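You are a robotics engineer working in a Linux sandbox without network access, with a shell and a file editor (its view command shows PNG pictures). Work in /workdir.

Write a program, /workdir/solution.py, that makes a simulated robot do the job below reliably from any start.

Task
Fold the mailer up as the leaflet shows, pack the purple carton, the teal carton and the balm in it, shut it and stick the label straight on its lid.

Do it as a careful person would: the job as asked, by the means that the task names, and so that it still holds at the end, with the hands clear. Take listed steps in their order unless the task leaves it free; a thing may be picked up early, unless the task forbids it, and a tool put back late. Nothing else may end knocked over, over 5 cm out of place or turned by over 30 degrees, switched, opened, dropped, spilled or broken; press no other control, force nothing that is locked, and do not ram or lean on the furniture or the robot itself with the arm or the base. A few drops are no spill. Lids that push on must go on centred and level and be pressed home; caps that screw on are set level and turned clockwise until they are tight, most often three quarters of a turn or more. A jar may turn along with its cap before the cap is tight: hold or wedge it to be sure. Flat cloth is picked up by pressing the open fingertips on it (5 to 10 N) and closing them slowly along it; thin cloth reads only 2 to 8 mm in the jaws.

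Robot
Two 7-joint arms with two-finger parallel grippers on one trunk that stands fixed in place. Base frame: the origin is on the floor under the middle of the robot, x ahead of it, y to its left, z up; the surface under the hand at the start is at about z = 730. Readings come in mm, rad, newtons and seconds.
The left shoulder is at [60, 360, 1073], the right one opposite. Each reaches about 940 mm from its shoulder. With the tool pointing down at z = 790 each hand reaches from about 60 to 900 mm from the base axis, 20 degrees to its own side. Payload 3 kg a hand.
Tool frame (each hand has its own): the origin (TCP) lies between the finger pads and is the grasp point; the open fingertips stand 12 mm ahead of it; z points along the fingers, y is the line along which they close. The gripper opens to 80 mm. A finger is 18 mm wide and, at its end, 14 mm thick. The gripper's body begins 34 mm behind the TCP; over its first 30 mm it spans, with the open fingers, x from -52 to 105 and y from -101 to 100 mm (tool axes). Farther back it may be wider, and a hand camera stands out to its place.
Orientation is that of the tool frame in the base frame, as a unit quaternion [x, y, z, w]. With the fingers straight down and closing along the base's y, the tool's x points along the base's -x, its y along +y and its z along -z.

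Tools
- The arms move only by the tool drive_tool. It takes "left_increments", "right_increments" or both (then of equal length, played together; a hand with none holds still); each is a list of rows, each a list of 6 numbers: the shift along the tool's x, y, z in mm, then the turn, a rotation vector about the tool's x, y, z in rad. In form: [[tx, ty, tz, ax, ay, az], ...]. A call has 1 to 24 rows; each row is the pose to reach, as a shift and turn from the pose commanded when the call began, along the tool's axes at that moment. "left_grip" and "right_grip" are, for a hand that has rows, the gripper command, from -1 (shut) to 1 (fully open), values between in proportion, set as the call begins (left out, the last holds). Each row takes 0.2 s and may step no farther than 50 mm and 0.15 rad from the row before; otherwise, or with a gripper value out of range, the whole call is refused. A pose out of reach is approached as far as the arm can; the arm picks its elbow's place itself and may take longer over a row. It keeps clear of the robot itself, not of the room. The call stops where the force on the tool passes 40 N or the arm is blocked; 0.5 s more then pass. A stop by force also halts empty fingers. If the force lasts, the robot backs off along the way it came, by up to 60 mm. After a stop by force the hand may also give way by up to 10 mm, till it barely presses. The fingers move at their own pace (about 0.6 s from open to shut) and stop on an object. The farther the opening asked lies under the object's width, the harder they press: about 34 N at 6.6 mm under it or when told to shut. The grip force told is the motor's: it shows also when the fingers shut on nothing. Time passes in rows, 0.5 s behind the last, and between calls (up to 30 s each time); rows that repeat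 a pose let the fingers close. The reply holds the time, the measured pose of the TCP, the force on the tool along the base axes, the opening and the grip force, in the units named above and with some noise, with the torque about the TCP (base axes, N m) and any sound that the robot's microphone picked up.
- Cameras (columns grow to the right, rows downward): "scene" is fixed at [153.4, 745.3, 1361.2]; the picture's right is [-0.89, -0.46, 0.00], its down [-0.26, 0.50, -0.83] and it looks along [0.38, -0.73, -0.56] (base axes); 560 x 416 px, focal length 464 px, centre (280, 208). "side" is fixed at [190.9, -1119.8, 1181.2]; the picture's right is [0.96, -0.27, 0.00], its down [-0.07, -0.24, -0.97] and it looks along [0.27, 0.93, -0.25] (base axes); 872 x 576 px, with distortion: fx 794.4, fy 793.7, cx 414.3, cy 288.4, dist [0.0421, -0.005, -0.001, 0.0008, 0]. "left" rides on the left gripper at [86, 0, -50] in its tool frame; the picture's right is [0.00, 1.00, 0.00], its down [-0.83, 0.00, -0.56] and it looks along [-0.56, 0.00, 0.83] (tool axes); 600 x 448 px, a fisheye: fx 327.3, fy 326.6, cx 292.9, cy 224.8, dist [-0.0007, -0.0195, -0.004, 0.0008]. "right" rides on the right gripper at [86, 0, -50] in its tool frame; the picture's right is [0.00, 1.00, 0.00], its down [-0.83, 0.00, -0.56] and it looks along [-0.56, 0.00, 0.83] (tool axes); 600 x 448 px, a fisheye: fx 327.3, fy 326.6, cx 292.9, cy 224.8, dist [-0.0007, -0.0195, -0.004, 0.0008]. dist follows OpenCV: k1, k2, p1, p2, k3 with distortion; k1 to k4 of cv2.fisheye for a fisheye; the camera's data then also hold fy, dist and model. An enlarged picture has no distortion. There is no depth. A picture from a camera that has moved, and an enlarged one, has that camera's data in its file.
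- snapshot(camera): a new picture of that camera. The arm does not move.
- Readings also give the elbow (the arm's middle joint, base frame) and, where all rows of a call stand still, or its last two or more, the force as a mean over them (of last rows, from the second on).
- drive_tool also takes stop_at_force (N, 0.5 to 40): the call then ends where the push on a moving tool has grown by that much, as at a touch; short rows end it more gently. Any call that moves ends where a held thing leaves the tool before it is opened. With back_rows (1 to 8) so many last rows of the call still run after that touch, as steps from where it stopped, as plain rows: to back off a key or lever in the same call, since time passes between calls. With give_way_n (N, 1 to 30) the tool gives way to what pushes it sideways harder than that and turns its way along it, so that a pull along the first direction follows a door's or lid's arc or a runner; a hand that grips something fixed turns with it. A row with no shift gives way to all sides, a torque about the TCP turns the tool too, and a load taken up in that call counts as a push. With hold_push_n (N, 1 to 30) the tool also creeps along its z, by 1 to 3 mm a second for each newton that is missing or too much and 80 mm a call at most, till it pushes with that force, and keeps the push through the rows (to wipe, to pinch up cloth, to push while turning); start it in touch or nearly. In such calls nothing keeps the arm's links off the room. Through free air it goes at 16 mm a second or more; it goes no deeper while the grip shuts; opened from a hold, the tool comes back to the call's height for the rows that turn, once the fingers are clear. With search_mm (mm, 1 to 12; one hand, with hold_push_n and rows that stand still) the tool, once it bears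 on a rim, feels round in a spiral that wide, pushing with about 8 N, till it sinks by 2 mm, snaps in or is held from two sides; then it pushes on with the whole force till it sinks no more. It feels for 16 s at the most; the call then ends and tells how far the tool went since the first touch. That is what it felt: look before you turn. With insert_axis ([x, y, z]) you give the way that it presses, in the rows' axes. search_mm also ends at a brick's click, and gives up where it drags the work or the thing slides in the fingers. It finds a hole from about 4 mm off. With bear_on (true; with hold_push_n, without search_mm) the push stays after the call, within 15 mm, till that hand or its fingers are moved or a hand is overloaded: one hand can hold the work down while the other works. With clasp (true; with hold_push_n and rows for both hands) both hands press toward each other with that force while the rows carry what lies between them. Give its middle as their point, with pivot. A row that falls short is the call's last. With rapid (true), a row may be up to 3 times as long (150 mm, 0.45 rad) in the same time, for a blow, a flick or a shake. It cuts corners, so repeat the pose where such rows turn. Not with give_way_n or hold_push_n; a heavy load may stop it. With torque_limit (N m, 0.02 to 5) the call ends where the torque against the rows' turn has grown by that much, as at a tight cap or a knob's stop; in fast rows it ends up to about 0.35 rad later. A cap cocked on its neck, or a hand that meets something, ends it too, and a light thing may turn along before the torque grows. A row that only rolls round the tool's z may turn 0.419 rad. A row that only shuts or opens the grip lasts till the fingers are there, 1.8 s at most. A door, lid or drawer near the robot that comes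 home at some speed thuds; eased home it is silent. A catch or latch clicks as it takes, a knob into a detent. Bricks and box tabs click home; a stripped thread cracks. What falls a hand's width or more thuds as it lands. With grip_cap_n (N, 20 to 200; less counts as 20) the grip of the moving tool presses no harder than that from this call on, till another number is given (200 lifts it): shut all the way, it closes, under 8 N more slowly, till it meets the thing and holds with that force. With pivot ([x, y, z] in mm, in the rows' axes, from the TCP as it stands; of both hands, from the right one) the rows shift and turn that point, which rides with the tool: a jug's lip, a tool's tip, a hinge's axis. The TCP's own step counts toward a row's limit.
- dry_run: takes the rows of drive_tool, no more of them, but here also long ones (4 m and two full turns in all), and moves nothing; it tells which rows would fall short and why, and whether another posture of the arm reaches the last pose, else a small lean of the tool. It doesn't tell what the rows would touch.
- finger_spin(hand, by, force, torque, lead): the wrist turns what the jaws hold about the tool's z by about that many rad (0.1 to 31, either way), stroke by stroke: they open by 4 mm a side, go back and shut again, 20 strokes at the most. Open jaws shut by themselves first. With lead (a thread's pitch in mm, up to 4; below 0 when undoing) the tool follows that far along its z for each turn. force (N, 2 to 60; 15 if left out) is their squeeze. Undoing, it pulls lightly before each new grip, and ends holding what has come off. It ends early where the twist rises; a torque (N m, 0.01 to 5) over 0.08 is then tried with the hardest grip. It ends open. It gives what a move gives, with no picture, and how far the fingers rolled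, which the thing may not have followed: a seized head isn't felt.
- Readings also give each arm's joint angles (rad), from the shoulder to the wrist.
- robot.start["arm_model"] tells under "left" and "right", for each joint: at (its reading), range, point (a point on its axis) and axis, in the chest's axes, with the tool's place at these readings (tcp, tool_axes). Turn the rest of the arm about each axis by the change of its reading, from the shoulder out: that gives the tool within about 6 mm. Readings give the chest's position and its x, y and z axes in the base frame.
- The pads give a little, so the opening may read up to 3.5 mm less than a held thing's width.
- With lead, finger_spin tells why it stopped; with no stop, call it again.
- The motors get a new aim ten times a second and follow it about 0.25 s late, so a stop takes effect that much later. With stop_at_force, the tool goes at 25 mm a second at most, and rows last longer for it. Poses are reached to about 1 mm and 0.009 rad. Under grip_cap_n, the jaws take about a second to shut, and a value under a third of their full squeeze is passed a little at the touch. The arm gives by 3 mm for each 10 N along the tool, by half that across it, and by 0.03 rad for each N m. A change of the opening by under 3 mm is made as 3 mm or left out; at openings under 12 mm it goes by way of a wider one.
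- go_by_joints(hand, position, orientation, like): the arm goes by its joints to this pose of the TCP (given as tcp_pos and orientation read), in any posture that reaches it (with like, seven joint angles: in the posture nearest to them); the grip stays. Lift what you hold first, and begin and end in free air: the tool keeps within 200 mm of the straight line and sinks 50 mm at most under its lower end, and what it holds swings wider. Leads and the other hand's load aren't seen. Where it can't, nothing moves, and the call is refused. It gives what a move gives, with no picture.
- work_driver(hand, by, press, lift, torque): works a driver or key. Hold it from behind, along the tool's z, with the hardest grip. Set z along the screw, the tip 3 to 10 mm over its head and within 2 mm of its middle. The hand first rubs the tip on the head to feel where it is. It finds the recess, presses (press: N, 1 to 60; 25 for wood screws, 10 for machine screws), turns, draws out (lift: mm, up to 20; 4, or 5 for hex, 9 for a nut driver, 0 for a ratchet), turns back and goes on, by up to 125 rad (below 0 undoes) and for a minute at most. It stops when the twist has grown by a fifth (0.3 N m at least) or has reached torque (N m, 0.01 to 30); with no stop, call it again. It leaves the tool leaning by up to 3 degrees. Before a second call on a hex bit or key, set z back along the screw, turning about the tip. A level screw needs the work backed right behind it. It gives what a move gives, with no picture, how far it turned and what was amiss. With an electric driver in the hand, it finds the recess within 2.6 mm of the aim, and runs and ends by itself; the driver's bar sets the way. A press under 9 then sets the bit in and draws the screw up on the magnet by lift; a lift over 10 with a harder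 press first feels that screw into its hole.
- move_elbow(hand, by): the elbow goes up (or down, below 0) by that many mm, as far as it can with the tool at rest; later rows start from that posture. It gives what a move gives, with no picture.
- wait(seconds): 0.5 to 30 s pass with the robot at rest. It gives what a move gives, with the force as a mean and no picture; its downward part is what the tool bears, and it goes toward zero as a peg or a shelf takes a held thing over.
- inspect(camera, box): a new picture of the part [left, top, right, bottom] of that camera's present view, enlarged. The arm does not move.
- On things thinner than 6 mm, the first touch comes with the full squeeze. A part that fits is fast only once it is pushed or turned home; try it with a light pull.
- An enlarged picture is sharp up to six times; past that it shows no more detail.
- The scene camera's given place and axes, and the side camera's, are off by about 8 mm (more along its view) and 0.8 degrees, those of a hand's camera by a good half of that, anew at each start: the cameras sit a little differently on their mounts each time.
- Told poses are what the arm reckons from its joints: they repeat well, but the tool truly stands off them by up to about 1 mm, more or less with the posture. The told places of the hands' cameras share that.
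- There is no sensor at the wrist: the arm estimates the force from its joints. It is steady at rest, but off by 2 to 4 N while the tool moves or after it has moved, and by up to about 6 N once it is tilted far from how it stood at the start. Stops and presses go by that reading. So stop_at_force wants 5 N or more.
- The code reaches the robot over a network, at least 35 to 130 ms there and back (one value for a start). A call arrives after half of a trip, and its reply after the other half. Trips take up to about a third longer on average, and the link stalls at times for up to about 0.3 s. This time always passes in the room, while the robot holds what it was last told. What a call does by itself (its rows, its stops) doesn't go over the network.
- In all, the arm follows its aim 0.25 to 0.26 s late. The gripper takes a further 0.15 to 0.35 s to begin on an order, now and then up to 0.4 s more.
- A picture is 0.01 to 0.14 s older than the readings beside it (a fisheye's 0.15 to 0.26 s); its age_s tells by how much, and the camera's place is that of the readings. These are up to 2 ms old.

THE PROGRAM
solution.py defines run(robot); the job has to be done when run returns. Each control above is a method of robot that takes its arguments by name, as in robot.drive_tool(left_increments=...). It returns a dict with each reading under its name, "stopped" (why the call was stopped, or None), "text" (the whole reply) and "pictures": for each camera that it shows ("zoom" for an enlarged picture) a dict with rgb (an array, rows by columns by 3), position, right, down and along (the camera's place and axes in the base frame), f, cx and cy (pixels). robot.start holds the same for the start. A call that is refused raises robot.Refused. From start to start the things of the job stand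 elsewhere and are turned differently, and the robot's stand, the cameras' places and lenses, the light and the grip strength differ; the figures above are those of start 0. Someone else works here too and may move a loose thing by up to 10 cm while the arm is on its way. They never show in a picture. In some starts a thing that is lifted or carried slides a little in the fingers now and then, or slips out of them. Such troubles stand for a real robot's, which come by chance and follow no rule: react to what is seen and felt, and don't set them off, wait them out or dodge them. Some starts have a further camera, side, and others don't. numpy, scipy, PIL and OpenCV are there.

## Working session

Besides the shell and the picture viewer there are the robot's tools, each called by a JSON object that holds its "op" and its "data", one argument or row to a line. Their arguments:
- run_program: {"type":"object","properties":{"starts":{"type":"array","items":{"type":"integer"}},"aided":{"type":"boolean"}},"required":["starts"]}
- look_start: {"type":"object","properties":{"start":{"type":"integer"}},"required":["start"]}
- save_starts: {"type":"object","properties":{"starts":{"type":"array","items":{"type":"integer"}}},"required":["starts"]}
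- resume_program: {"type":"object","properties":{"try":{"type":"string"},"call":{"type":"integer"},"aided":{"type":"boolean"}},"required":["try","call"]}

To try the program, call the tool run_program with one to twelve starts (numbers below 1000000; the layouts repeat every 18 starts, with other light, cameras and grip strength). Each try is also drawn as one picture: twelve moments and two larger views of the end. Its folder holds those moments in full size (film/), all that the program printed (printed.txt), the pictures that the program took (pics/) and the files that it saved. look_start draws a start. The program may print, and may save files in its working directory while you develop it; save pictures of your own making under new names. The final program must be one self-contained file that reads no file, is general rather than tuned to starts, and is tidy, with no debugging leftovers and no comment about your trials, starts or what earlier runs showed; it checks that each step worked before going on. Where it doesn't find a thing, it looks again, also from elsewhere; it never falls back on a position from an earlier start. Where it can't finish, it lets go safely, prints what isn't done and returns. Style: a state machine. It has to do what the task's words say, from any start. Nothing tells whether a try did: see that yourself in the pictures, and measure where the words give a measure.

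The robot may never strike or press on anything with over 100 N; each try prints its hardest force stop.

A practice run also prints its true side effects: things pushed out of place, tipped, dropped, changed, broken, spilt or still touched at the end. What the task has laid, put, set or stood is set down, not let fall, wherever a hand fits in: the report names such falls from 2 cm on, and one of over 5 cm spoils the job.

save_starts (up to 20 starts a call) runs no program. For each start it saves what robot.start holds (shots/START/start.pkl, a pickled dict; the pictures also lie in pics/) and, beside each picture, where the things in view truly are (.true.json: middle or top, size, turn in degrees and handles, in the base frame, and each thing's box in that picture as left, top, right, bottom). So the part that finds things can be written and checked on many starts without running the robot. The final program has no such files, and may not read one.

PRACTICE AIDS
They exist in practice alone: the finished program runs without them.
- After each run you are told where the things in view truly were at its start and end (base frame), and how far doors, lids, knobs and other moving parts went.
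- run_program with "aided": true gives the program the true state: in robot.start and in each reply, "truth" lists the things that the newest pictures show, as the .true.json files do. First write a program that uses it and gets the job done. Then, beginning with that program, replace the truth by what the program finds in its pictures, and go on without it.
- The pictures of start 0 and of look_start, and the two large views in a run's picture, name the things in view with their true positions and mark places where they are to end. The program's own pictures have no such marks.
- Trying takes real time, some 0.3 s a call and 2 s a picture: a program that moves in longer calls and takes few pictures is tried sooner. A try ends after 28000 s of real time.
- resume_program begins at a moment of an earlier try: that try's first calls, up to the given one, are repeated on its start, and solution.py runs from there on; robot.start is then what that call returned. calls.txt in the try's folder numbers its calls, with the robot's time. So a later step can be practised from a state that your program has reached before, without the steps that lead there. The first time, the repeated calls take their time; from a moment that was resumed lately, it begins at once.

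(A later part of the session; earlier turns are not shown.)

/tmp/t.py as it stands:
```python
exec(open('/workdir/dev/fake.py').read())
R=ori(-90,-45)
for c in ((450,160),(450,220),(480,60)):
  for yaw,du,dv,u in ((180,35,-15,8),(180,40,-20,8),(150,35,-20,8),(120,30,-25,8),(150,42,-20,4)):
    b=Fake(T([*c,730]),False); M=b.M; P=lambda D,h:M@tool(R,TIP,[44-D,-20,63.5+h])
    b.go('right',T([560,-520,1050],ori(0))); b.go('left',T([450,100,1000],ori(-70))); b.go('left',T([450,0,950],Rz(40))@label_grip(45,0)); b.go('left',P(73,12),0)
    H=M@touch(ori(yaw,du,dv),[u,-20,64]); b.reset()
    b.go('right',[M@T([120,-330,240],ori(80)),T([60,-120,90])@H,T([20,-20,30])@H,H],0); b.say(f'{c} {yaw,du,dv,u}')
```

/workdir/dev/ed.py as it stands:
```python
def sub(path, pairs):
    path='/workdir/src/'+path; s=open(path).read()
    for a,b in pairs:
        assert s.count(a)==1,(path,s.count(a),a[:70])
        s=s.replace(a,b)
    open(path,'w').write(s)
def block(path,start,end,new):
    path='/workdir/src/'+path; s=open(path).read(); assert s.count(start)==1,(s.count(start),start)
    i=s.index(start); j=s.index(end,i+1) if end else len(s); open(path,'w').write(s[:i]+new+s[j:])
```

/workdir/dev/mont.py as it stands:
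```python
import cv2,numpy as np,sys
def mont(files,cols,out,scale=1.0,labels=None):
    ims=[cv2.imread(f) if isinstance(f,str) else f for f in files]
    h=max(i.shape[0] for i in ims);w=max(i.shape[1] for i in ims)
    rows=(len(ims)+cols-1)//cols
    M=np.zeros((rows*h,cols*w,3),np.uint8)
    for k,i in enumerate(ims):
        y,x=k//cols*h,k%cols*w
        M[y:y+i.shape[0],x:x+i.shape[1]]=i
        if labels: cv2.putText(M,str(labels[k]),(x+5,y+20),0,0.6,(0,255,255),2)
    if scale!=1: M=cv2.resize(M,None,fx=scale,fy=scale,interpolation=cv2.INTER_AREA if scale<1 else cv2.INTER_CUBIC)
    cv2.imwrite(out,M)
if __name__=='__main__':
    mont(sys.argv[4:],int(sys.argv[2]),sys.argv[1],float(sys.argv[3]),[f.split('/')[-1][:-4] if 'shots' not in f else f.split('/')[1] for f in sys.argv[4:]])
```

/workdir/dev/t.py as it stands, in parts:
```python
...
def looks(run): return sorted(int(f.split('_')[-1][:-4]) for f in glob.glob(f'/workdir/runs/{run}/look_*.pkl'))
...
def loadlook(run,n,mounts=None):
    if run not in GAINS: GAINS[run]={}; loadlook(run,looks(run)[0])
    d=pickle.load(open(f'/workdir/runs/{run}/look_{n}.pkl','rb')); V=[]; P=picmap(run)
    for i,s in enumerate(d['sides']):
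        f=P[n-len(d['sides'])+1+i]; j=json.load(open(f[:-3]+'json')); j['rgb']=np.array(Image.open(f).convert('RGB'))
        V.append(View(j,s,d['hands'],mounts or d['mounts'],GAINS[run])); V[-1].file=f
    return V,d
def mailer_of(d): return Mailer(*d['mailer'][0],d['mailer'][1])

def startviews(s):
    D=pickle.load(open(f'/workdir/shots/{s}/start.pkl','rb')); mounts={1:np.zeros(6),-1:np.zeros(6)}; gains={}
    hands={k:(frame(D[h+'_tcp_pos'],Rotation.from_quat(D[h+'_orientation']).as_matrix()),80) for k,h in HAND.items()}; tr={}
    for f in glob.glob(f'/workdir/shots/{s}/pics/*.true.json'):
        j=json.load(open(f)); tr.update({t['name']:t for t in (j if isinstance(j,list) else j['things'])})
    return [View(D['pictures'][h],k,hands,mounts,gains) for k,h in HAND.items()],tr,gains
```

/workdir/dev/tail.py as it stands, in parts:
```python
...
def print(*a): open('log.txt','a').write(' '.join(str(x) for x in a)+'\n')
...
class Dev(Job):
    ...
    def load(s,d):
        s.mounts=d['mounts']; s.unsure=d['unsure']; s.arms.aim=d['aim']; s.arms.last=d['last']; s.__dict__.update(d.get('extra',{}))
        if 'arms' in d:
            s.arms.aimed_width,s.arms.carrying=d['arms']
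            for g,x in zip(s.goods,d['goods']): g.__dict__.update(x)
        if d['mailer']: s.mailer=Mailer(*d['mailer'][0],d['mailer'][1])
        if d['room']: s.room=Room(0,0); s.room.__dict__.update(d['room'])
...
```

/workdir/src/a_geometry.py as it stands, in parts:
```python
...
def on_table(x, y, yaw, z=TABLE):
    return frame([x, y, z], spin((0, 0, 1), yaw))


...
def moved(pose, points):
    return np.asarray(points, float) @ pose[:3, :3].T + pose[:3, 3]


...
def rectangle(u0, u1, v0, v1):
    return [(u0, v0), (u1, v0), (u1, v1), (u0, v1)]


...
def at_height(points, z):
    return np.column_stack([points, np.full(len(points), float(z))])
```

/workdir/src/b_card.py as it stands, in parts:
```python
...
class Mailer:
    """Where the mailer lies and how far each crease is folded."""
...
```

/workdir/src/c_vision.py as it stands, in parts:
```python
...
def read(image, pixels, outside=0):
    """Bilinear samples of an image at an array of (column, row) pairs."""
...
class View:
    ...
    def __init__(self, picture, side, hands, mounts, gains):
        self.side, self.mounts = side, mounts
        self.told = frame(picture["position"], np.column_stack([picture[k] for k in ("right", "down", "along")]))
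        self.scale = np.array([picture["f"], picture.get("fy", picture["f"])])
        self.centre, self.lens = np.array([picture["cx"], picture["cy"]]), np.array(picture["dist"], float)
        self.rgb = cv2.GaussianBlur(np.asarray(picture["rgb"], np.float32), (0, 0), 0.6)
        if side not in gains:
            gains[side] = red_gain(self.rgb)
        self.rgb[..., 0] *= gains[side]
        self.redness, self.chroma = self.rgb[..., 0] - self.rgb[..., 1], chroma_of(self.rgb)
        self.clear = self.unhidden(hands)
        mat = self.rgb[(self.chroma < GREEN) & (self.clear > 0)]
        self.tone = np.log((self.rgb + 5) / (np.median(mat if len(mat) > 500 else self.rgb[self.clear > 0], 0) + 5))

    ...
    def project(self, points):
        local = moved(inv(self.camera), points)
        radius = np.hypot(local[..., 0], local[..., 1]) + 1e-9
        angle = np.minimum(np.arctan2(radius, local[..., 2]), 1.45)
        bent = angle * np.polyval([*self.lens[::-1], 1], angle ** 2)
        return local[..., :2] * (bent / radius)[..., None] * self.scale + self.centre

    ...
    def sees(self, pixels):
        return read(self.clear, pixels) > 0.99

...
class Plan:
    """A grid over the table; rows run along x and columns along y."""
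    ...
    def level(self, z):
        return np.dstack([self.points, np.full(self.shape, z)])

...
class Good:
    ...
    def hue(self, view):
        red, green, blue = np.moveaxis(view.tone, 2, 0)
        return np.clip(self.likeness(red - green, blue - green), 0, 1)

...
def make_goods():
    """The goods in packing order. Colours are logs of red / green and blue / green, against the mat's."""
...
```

View /workdir/v/a.png

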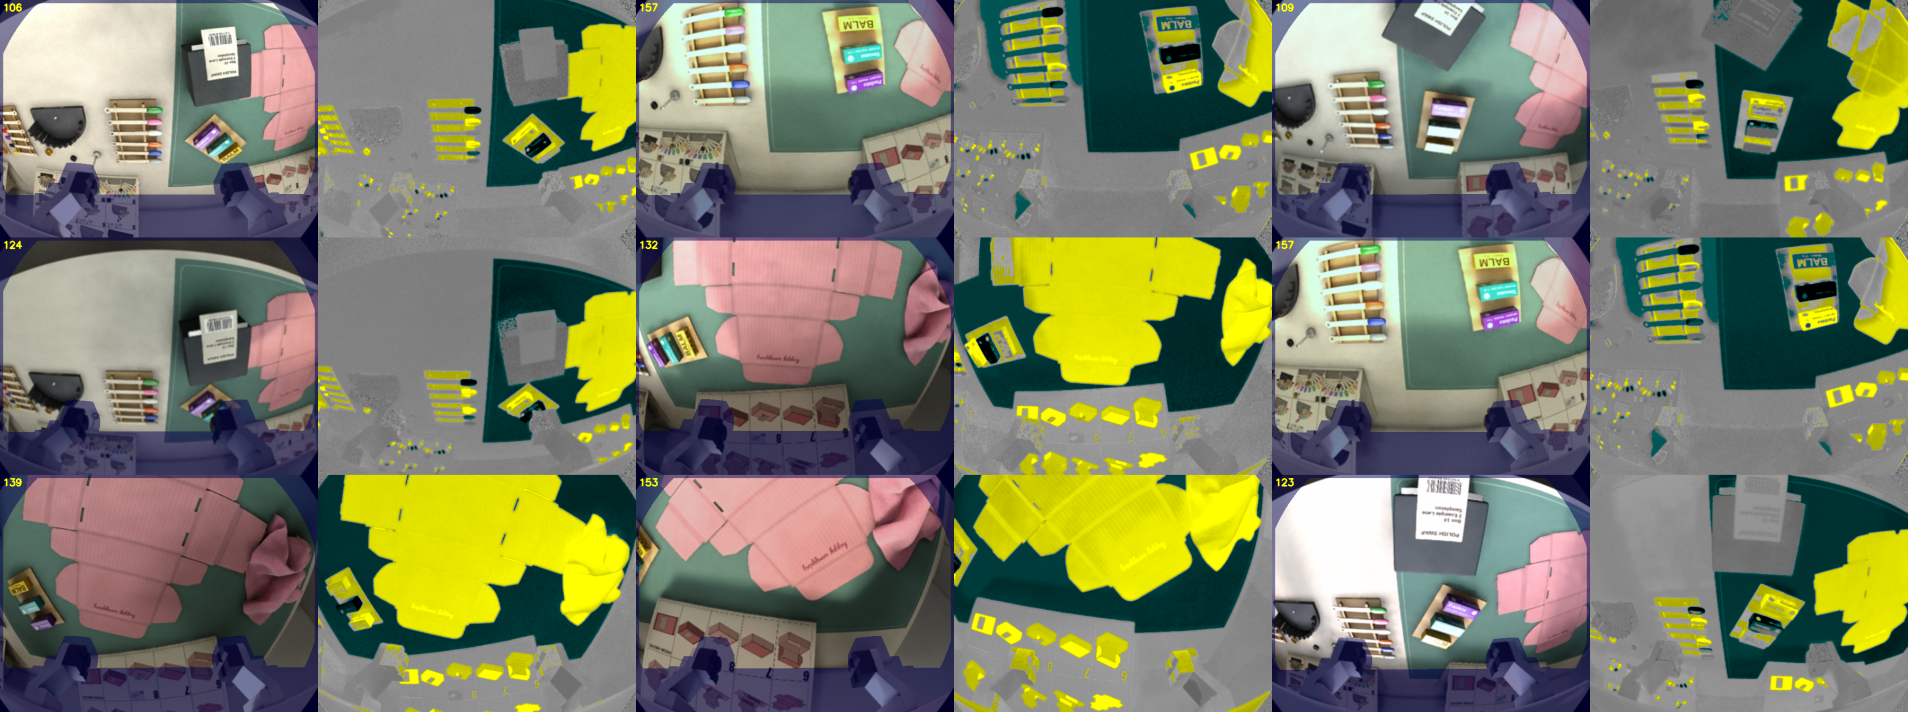

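```bash
cd /workdir && cat > /tmp/p.py <<'EOF'
exec(open('dev/ed.py').read())
sub('c_vision.py',[('''        self.rgb[..., 0] *= gains[side]
''','''        self.rgb[..., 0] *= np.interp(self.rgb[..., 0], [240, 254], [gains[side], max(gains[side], 1.04)])
''')])
EOF
python /tmp/p.py; cat > dev/goods.py <<'EOF'
exec(open('/workdir/dev/t.py').read())
def cases():
    for s in list(range(18))+list(range(100,160)):
        V,tr,g=startviews(s); yield str(s),V[1],tr,Mailer(0,900,0)
    for run in sorted(os.listdir('/workdir/runs')):
        if run<'077' or not looks(run) or looks(run)[0]>10: continue
        for n in looks(run):
            d=pickle.load(open(f'/workdir/runs/{run}/look_{n}.pkl','rb'))
            if list(d['sides'])==[-1] and d['hands'][-1][0][1,3]<d['mailer'][0][1]-100:
                V,d=loadlook(run,n); yield f'{run}:{n}',V[0],d['truth'],mailer_of(d)
def visible(v,t):
    P=moved(on_table(*t['centre'][:2],t['yaw'],t['foot_top_z'][1]),at_height(rectangle(-48,48,-24,24),0)); return v.sees(v.project(P)).all()
EOF
cat > /tmp/z.py <<'EOF'
exec(open('/workdir/dev/goods.py').read())
ims=[];L=[];G=make_goods()
for name,v,tr,m in cases():
    t=tr.get('goods board')
    if not t or not 'teal carton' in tr or not visible(v,tr['teal carton']): continue
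    x,y=t['centre'][:2]; P=Plan(x-110,x+110,y-110,y+110,1.4); px=v.project(P.level(763))
    a=np.clip(read(v.rgb,px),0,255).astype(np.uint8)[...,::-1]; b=(np.dstack([read(g.hue(v).astype(np.float32),px) for g in G])*255).astype(np.uint8)
    ims.append(np.hstack([a,b])); L.append(name[-9:])
print(len(ims)); ims,L=ims[18::2][:48],L[18::2][:48]
mont(ims,6,'v/a.png',1,L)
EOF
python /tmp/z.py
```

```text
Traceback (most recent call last):
  File "/tmp/z.py", line 3, in <module>
    for name,v,tr,m in cases():
                       ~~~~~^^
  File "<string>", line 10, in cases
  File "<string>", line 36, in loadlook
  File "<string>", line 39, in loadlook
KeyError: 3
```

View /workdir/v/a.png

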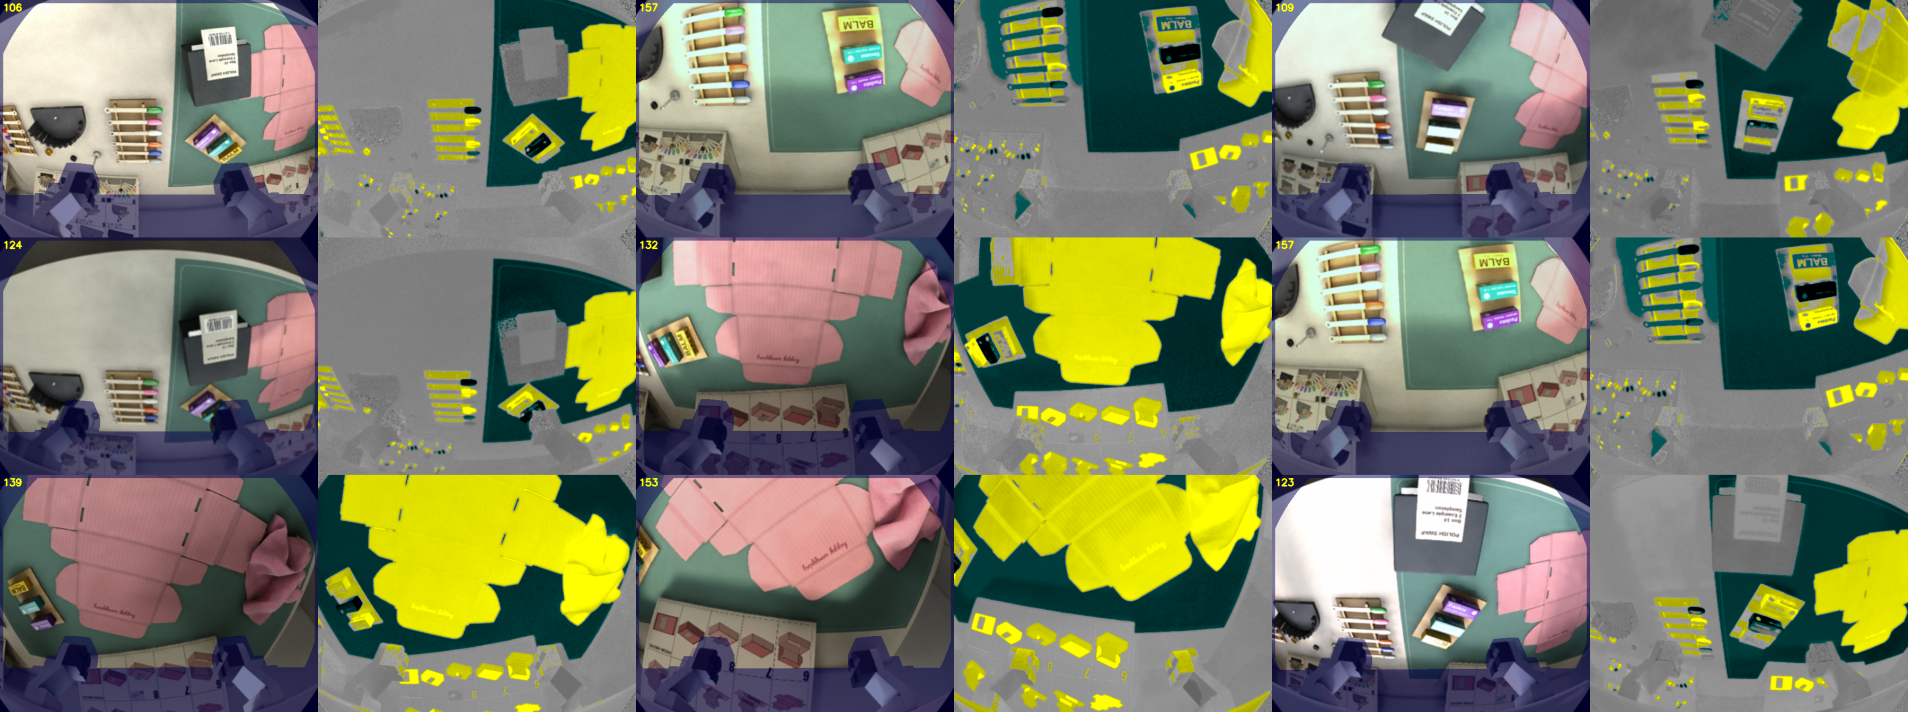

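```bash
cd /workdir && wc -l src/*.py && cat src/a_geometry.py src/b_card.py
```

```text
  131 src/a_geometry.py
   83 src/b_card.py
  435 src/c_vision.py
  108 src/d_room.py
  151 src/e_arms.py
   71 src/f_poses.py
  748 src/g_job.py
 1727 total
"""Folds a cardboard mailer, packs three goods in it, shuts it and labels its lid.

Lengths are in mm and angles in degrees. The mailer's frame lies on the table under the middle
of its base: u points from the front wall to the lid, v to the left and z up.
"""
import math
import re
from collections import Counter

import cv2
import numpy as np
from scipy.spatial.transform import Rotation

# ---------------------------------------------------------------------------------- geometry

TABLE = 730.0
LEFT, RIGHT = 1, -1
HAND = {LEFT: "left", RIGHT: "right"}
TIP = np.array([0.0, 0.0, 12.0])  # middle of the fingertips in the tool frame
FINGER = 13.2  # thickness of a fingertip
inv = np.linalg.inv


def sin(a):
    return math.sin(math.radians(a))


def cos(a):
    return math.cos(math.radians(a))


def wrap(a):
    return (a + 180) % 360 - 180


def heading(a):
    return np.array([cos(a), sin(a)])


def spin(axis, a):
    """Rotation matrix of a degrees about a unit axis."""
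    return cv2.Rodrigues(math.radians(a) * np.array(axis, float))[0]


def frame(place=(0, 0, 0), turn=None):
    pose = np.eye(4)
    pose[:3, 3] = place
    if turn is not None:
        pose[:3, :3] = turn
    return pose


def on_table(x, y, yaw, z=TABLE):
    return frame([x, y, z], spin((0, 0, 1), yaw))


def put(turn, point, place):
    """The pose with this orientation that has its own `point` at `place`."""
    return frame(np.asarray(place, float) - turn @ np.asarray(point, float), turn)


def about(axis, point, a):
    return put(spin(axis, a), point, point)


def up(pose, z):
    return frame([0, 0, z]) @ pose


def drawn_back(pose, distance):
    return pose @ frame([0, 0, -distance])


def downward(yaw, lean_u=0.0, lean_v=0.0):
    """Fingers down; at yaw 0 they close along v. The wrist leans toward +u and +v."""
    return spin((0, 1, 0), lean_u) @ spin((1, 0, 0), -lean_v) @ spin((0, 0, 1), yaw) @ np.diag([-1.0, 1, -1])


def twist(pose):
    """The yaw of a hand, within the range that the wrists can turn through."""
    return (math.degrees(math.atan2(-pose[0, 1], pose[1, 1])) + 135) % 360 - 135


def moved(pose, points):
    return np.asarray(points, float) @ pose[:3, :3].T + pose[:3, 3]


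def rotvec(turn):
    return Rotation.from_matrix(turn).as_rotvec()


def apart(a, b):
    """Distance and angle (rad) between two poses."""
    return np.linalg.norm(a[:3, 3] - b[:3, 3]), np.linalg.norm(rotvec(a[:3, :3].T @ b[:3, :3]))


def between(a, b, t):
    turn = cv2.Rodrigues(rotvec(a[:3, :3].T @ b[:3, :3]) * t)[0]
    return frame(a[:3, 3] + (b[:3, 3] - a[:3, 3]) * t, a[:3, :3] @ turn)


def rectangle(u0, u1, v0, v1):
    return [(u0, v0), (u1, v0), (u1, v1), (u0, v1)]


def along_outline(polygon, step):
    """Points along a polygon's sides, and the outward normal at each."""
    polygon = np.array(polygon, float)
    if cv2.contourArea(polygon.astype(np.float32), oriented=True) < 0:
        polygon = polygon[::-1]
    points, normals = [], []
    for a, b in zip(polygon, np.roll(polygon, -1, 0)):
        length = np.linalg.norm(b - a)
        n = max(1, round(length / step))
        points += [a + (b - a) * (i + 0.5) / n for i in range(n)]
        normals += [np.array([b[1] - a[1], a[0] - b[0]]) / length] * n
    return np.array(points), np.array(normals)


def inside_outline(polygon, step, margin=0.0):
    """A grid of points that lie at least `margin` inside a polygon."""
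    polygon = np.array(polygon, np.float32)
    low, high = polygon.min(0), polygon.max(0)
    axes = [np.linspace(a, b, 2 * max(1, round((b - a) / step)) + 1)[1::2] for a, b in zip(low, high)]
    return np.array([(u, v) for u in axes[0] for v in axes[1]
                     if cv2.pointPolygonTest(polygon, (float(u), float(v)), True) >= margin]).reshape(-1, 2)


def at_height(points, z):
    return np.column_stack([points, np.full(len(points), float(z))])


# ------------------------------------------------------------------------- the mailer's model

CARD = 3.0  # thickness of the board
HALF_DEPTH, HALF_WIDTH = 61.5, 98.4  # the base's hinges
EAR_HINGE, WING_HINGE, LID_HINGE, TUCK_HINGE = 95.0, 87.0, 124.0, 244.0
FRONT, BACK = -1, 1
WALL = {FRONT: "front", BACK: "back"}


class Panel:
    """A stiff piece of the blank, drawn flat, with the crease that joins it to its parent."""

    def __init__(self, parent, hinge, axis, outline):
        self.parent, self.outline = parent, outline
        self.hinge, self.axis = np.array([*hinge, CARD / 2]), np.array([*axis, 0.0])
        self.rim, self.outward = along_outline(outline, 7)
        self.face = inside_outline(outline, 16, 3)


def cut_panels():
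    notch = [(-124, 11), (-116.5, 7.5), (-113.5, 0), (-116.5, -7.5), (-124, -11)]
    tuck_side = [(244, 82.5), (278, 82), (287, 80), (294, 74.5), (298.5, 67.5), (300.5, 59)]
    ear = [(64, 95), (122, 95), (119.5, 126.5), (106.5, 151.3), (67.5, 151.3), (64, 148)]
    wing = [(126, 87), (131, 101), (142, 115), (158, 129), (177.5, 140), (219, 140), (236.5, 87)]
    inner = [(59, 168), (56.5, 227.5), (42.5, 227.5), (41.5, 230), (22.5, 230), (21.5, 227.5)]
    panels = {
        "base": Panel(None, (0, 0), (0, 0), rectangle(-HALF_DEPTH, HALF_DEPTH, -HALF_WIDTH, HALF_WIDTH)),
        "front": Panel("base", (-HALF_DEPTH, 0), (0, 1), rectangle(-124, -HALF_DEPTH, -95, 95) + notch),
        "back": Panel("base", (HALF_DEPTH, 0), (0, -1), rectangle(HALF_DEPTH, LID_HINGE, -95, 95)),
        "lid": Panel("back", (LID_HINGE, 0), (0, -1), rectangle(LID_HINGE, TUCK_HINGE, -87, 87)),
        "tuck": Panel("lid", (TUCK_HINGE, 0), (0, -1), tuck_side + [(u, -v) for u, v in tuck_side[::-1]]),
    }
    for s in (LEFT, RIGHT):
        def flap(parent, hinge, outline):
            return Panel(parent, (0, s * hinge), (s, 0), [(u, s * v) for u, v in outline])

        for end in (FRONT, BACK):
            panels["ear", s, end] = flap(WALL[end], EAR_HINGE, [(end * u, v) for u, v in ear])
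        panels["wing", s] = flap("lid", WING_HINGE, wing)
        panels["outer", s] = flap("base", HALF_WIDTH, rectangle(-63, 63, HALF_WIDTH, 161))
        panels["top", s] = flap(("outer", s), 161, rectangle(-60, 60, 161, 168))
        panels["inner", s] = flap(("top", s), 168, inner + [(-u, v) for u, v in inner[::-1]])
    return panels


PANELS = cut_panels()


def lineage(name):
    """A panel and those it hangs on, without the base."""
    return [] if name == "base" else [name] + lineage(PANELS[name].parent)


class Mailer:
    """Where the mailer lies and how far each crease is folded."""

    def __init__(self, x, y, yaw, angles=None):
        self.place = np.array([x, y, yaw], float)
        self.angles = {name: 0.0 for name in PANELS if name != "base"} | (angles or {})

    def copy(self, place=None, angles=None):
        return Mailer(*(self.place if place is None else place), self.angles | (angles or {}))

    @property
    def pose(self):
        return on_table(*self.place)

    def frames(self):
        frames = {"base": self.pose}
        for name, panel in PANELS.items():
            if panel.parent:
                frames[name] = frames[panel.parent] @ about(panel.axis, panel.hinge, self.angles[name])
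        return frames

    def surface(self):
        frames = self.frames()
        return np.vstack([moved(frames[name], at_height(p.face, CARD / 2)) for name, p in PANELS.items()])

    def rims(self):
        frames = self.frames()
        return np.vstack([moved(frames[name], at_height(p.rim, CARD / 2)) for name, p in PANELS.items()])
```

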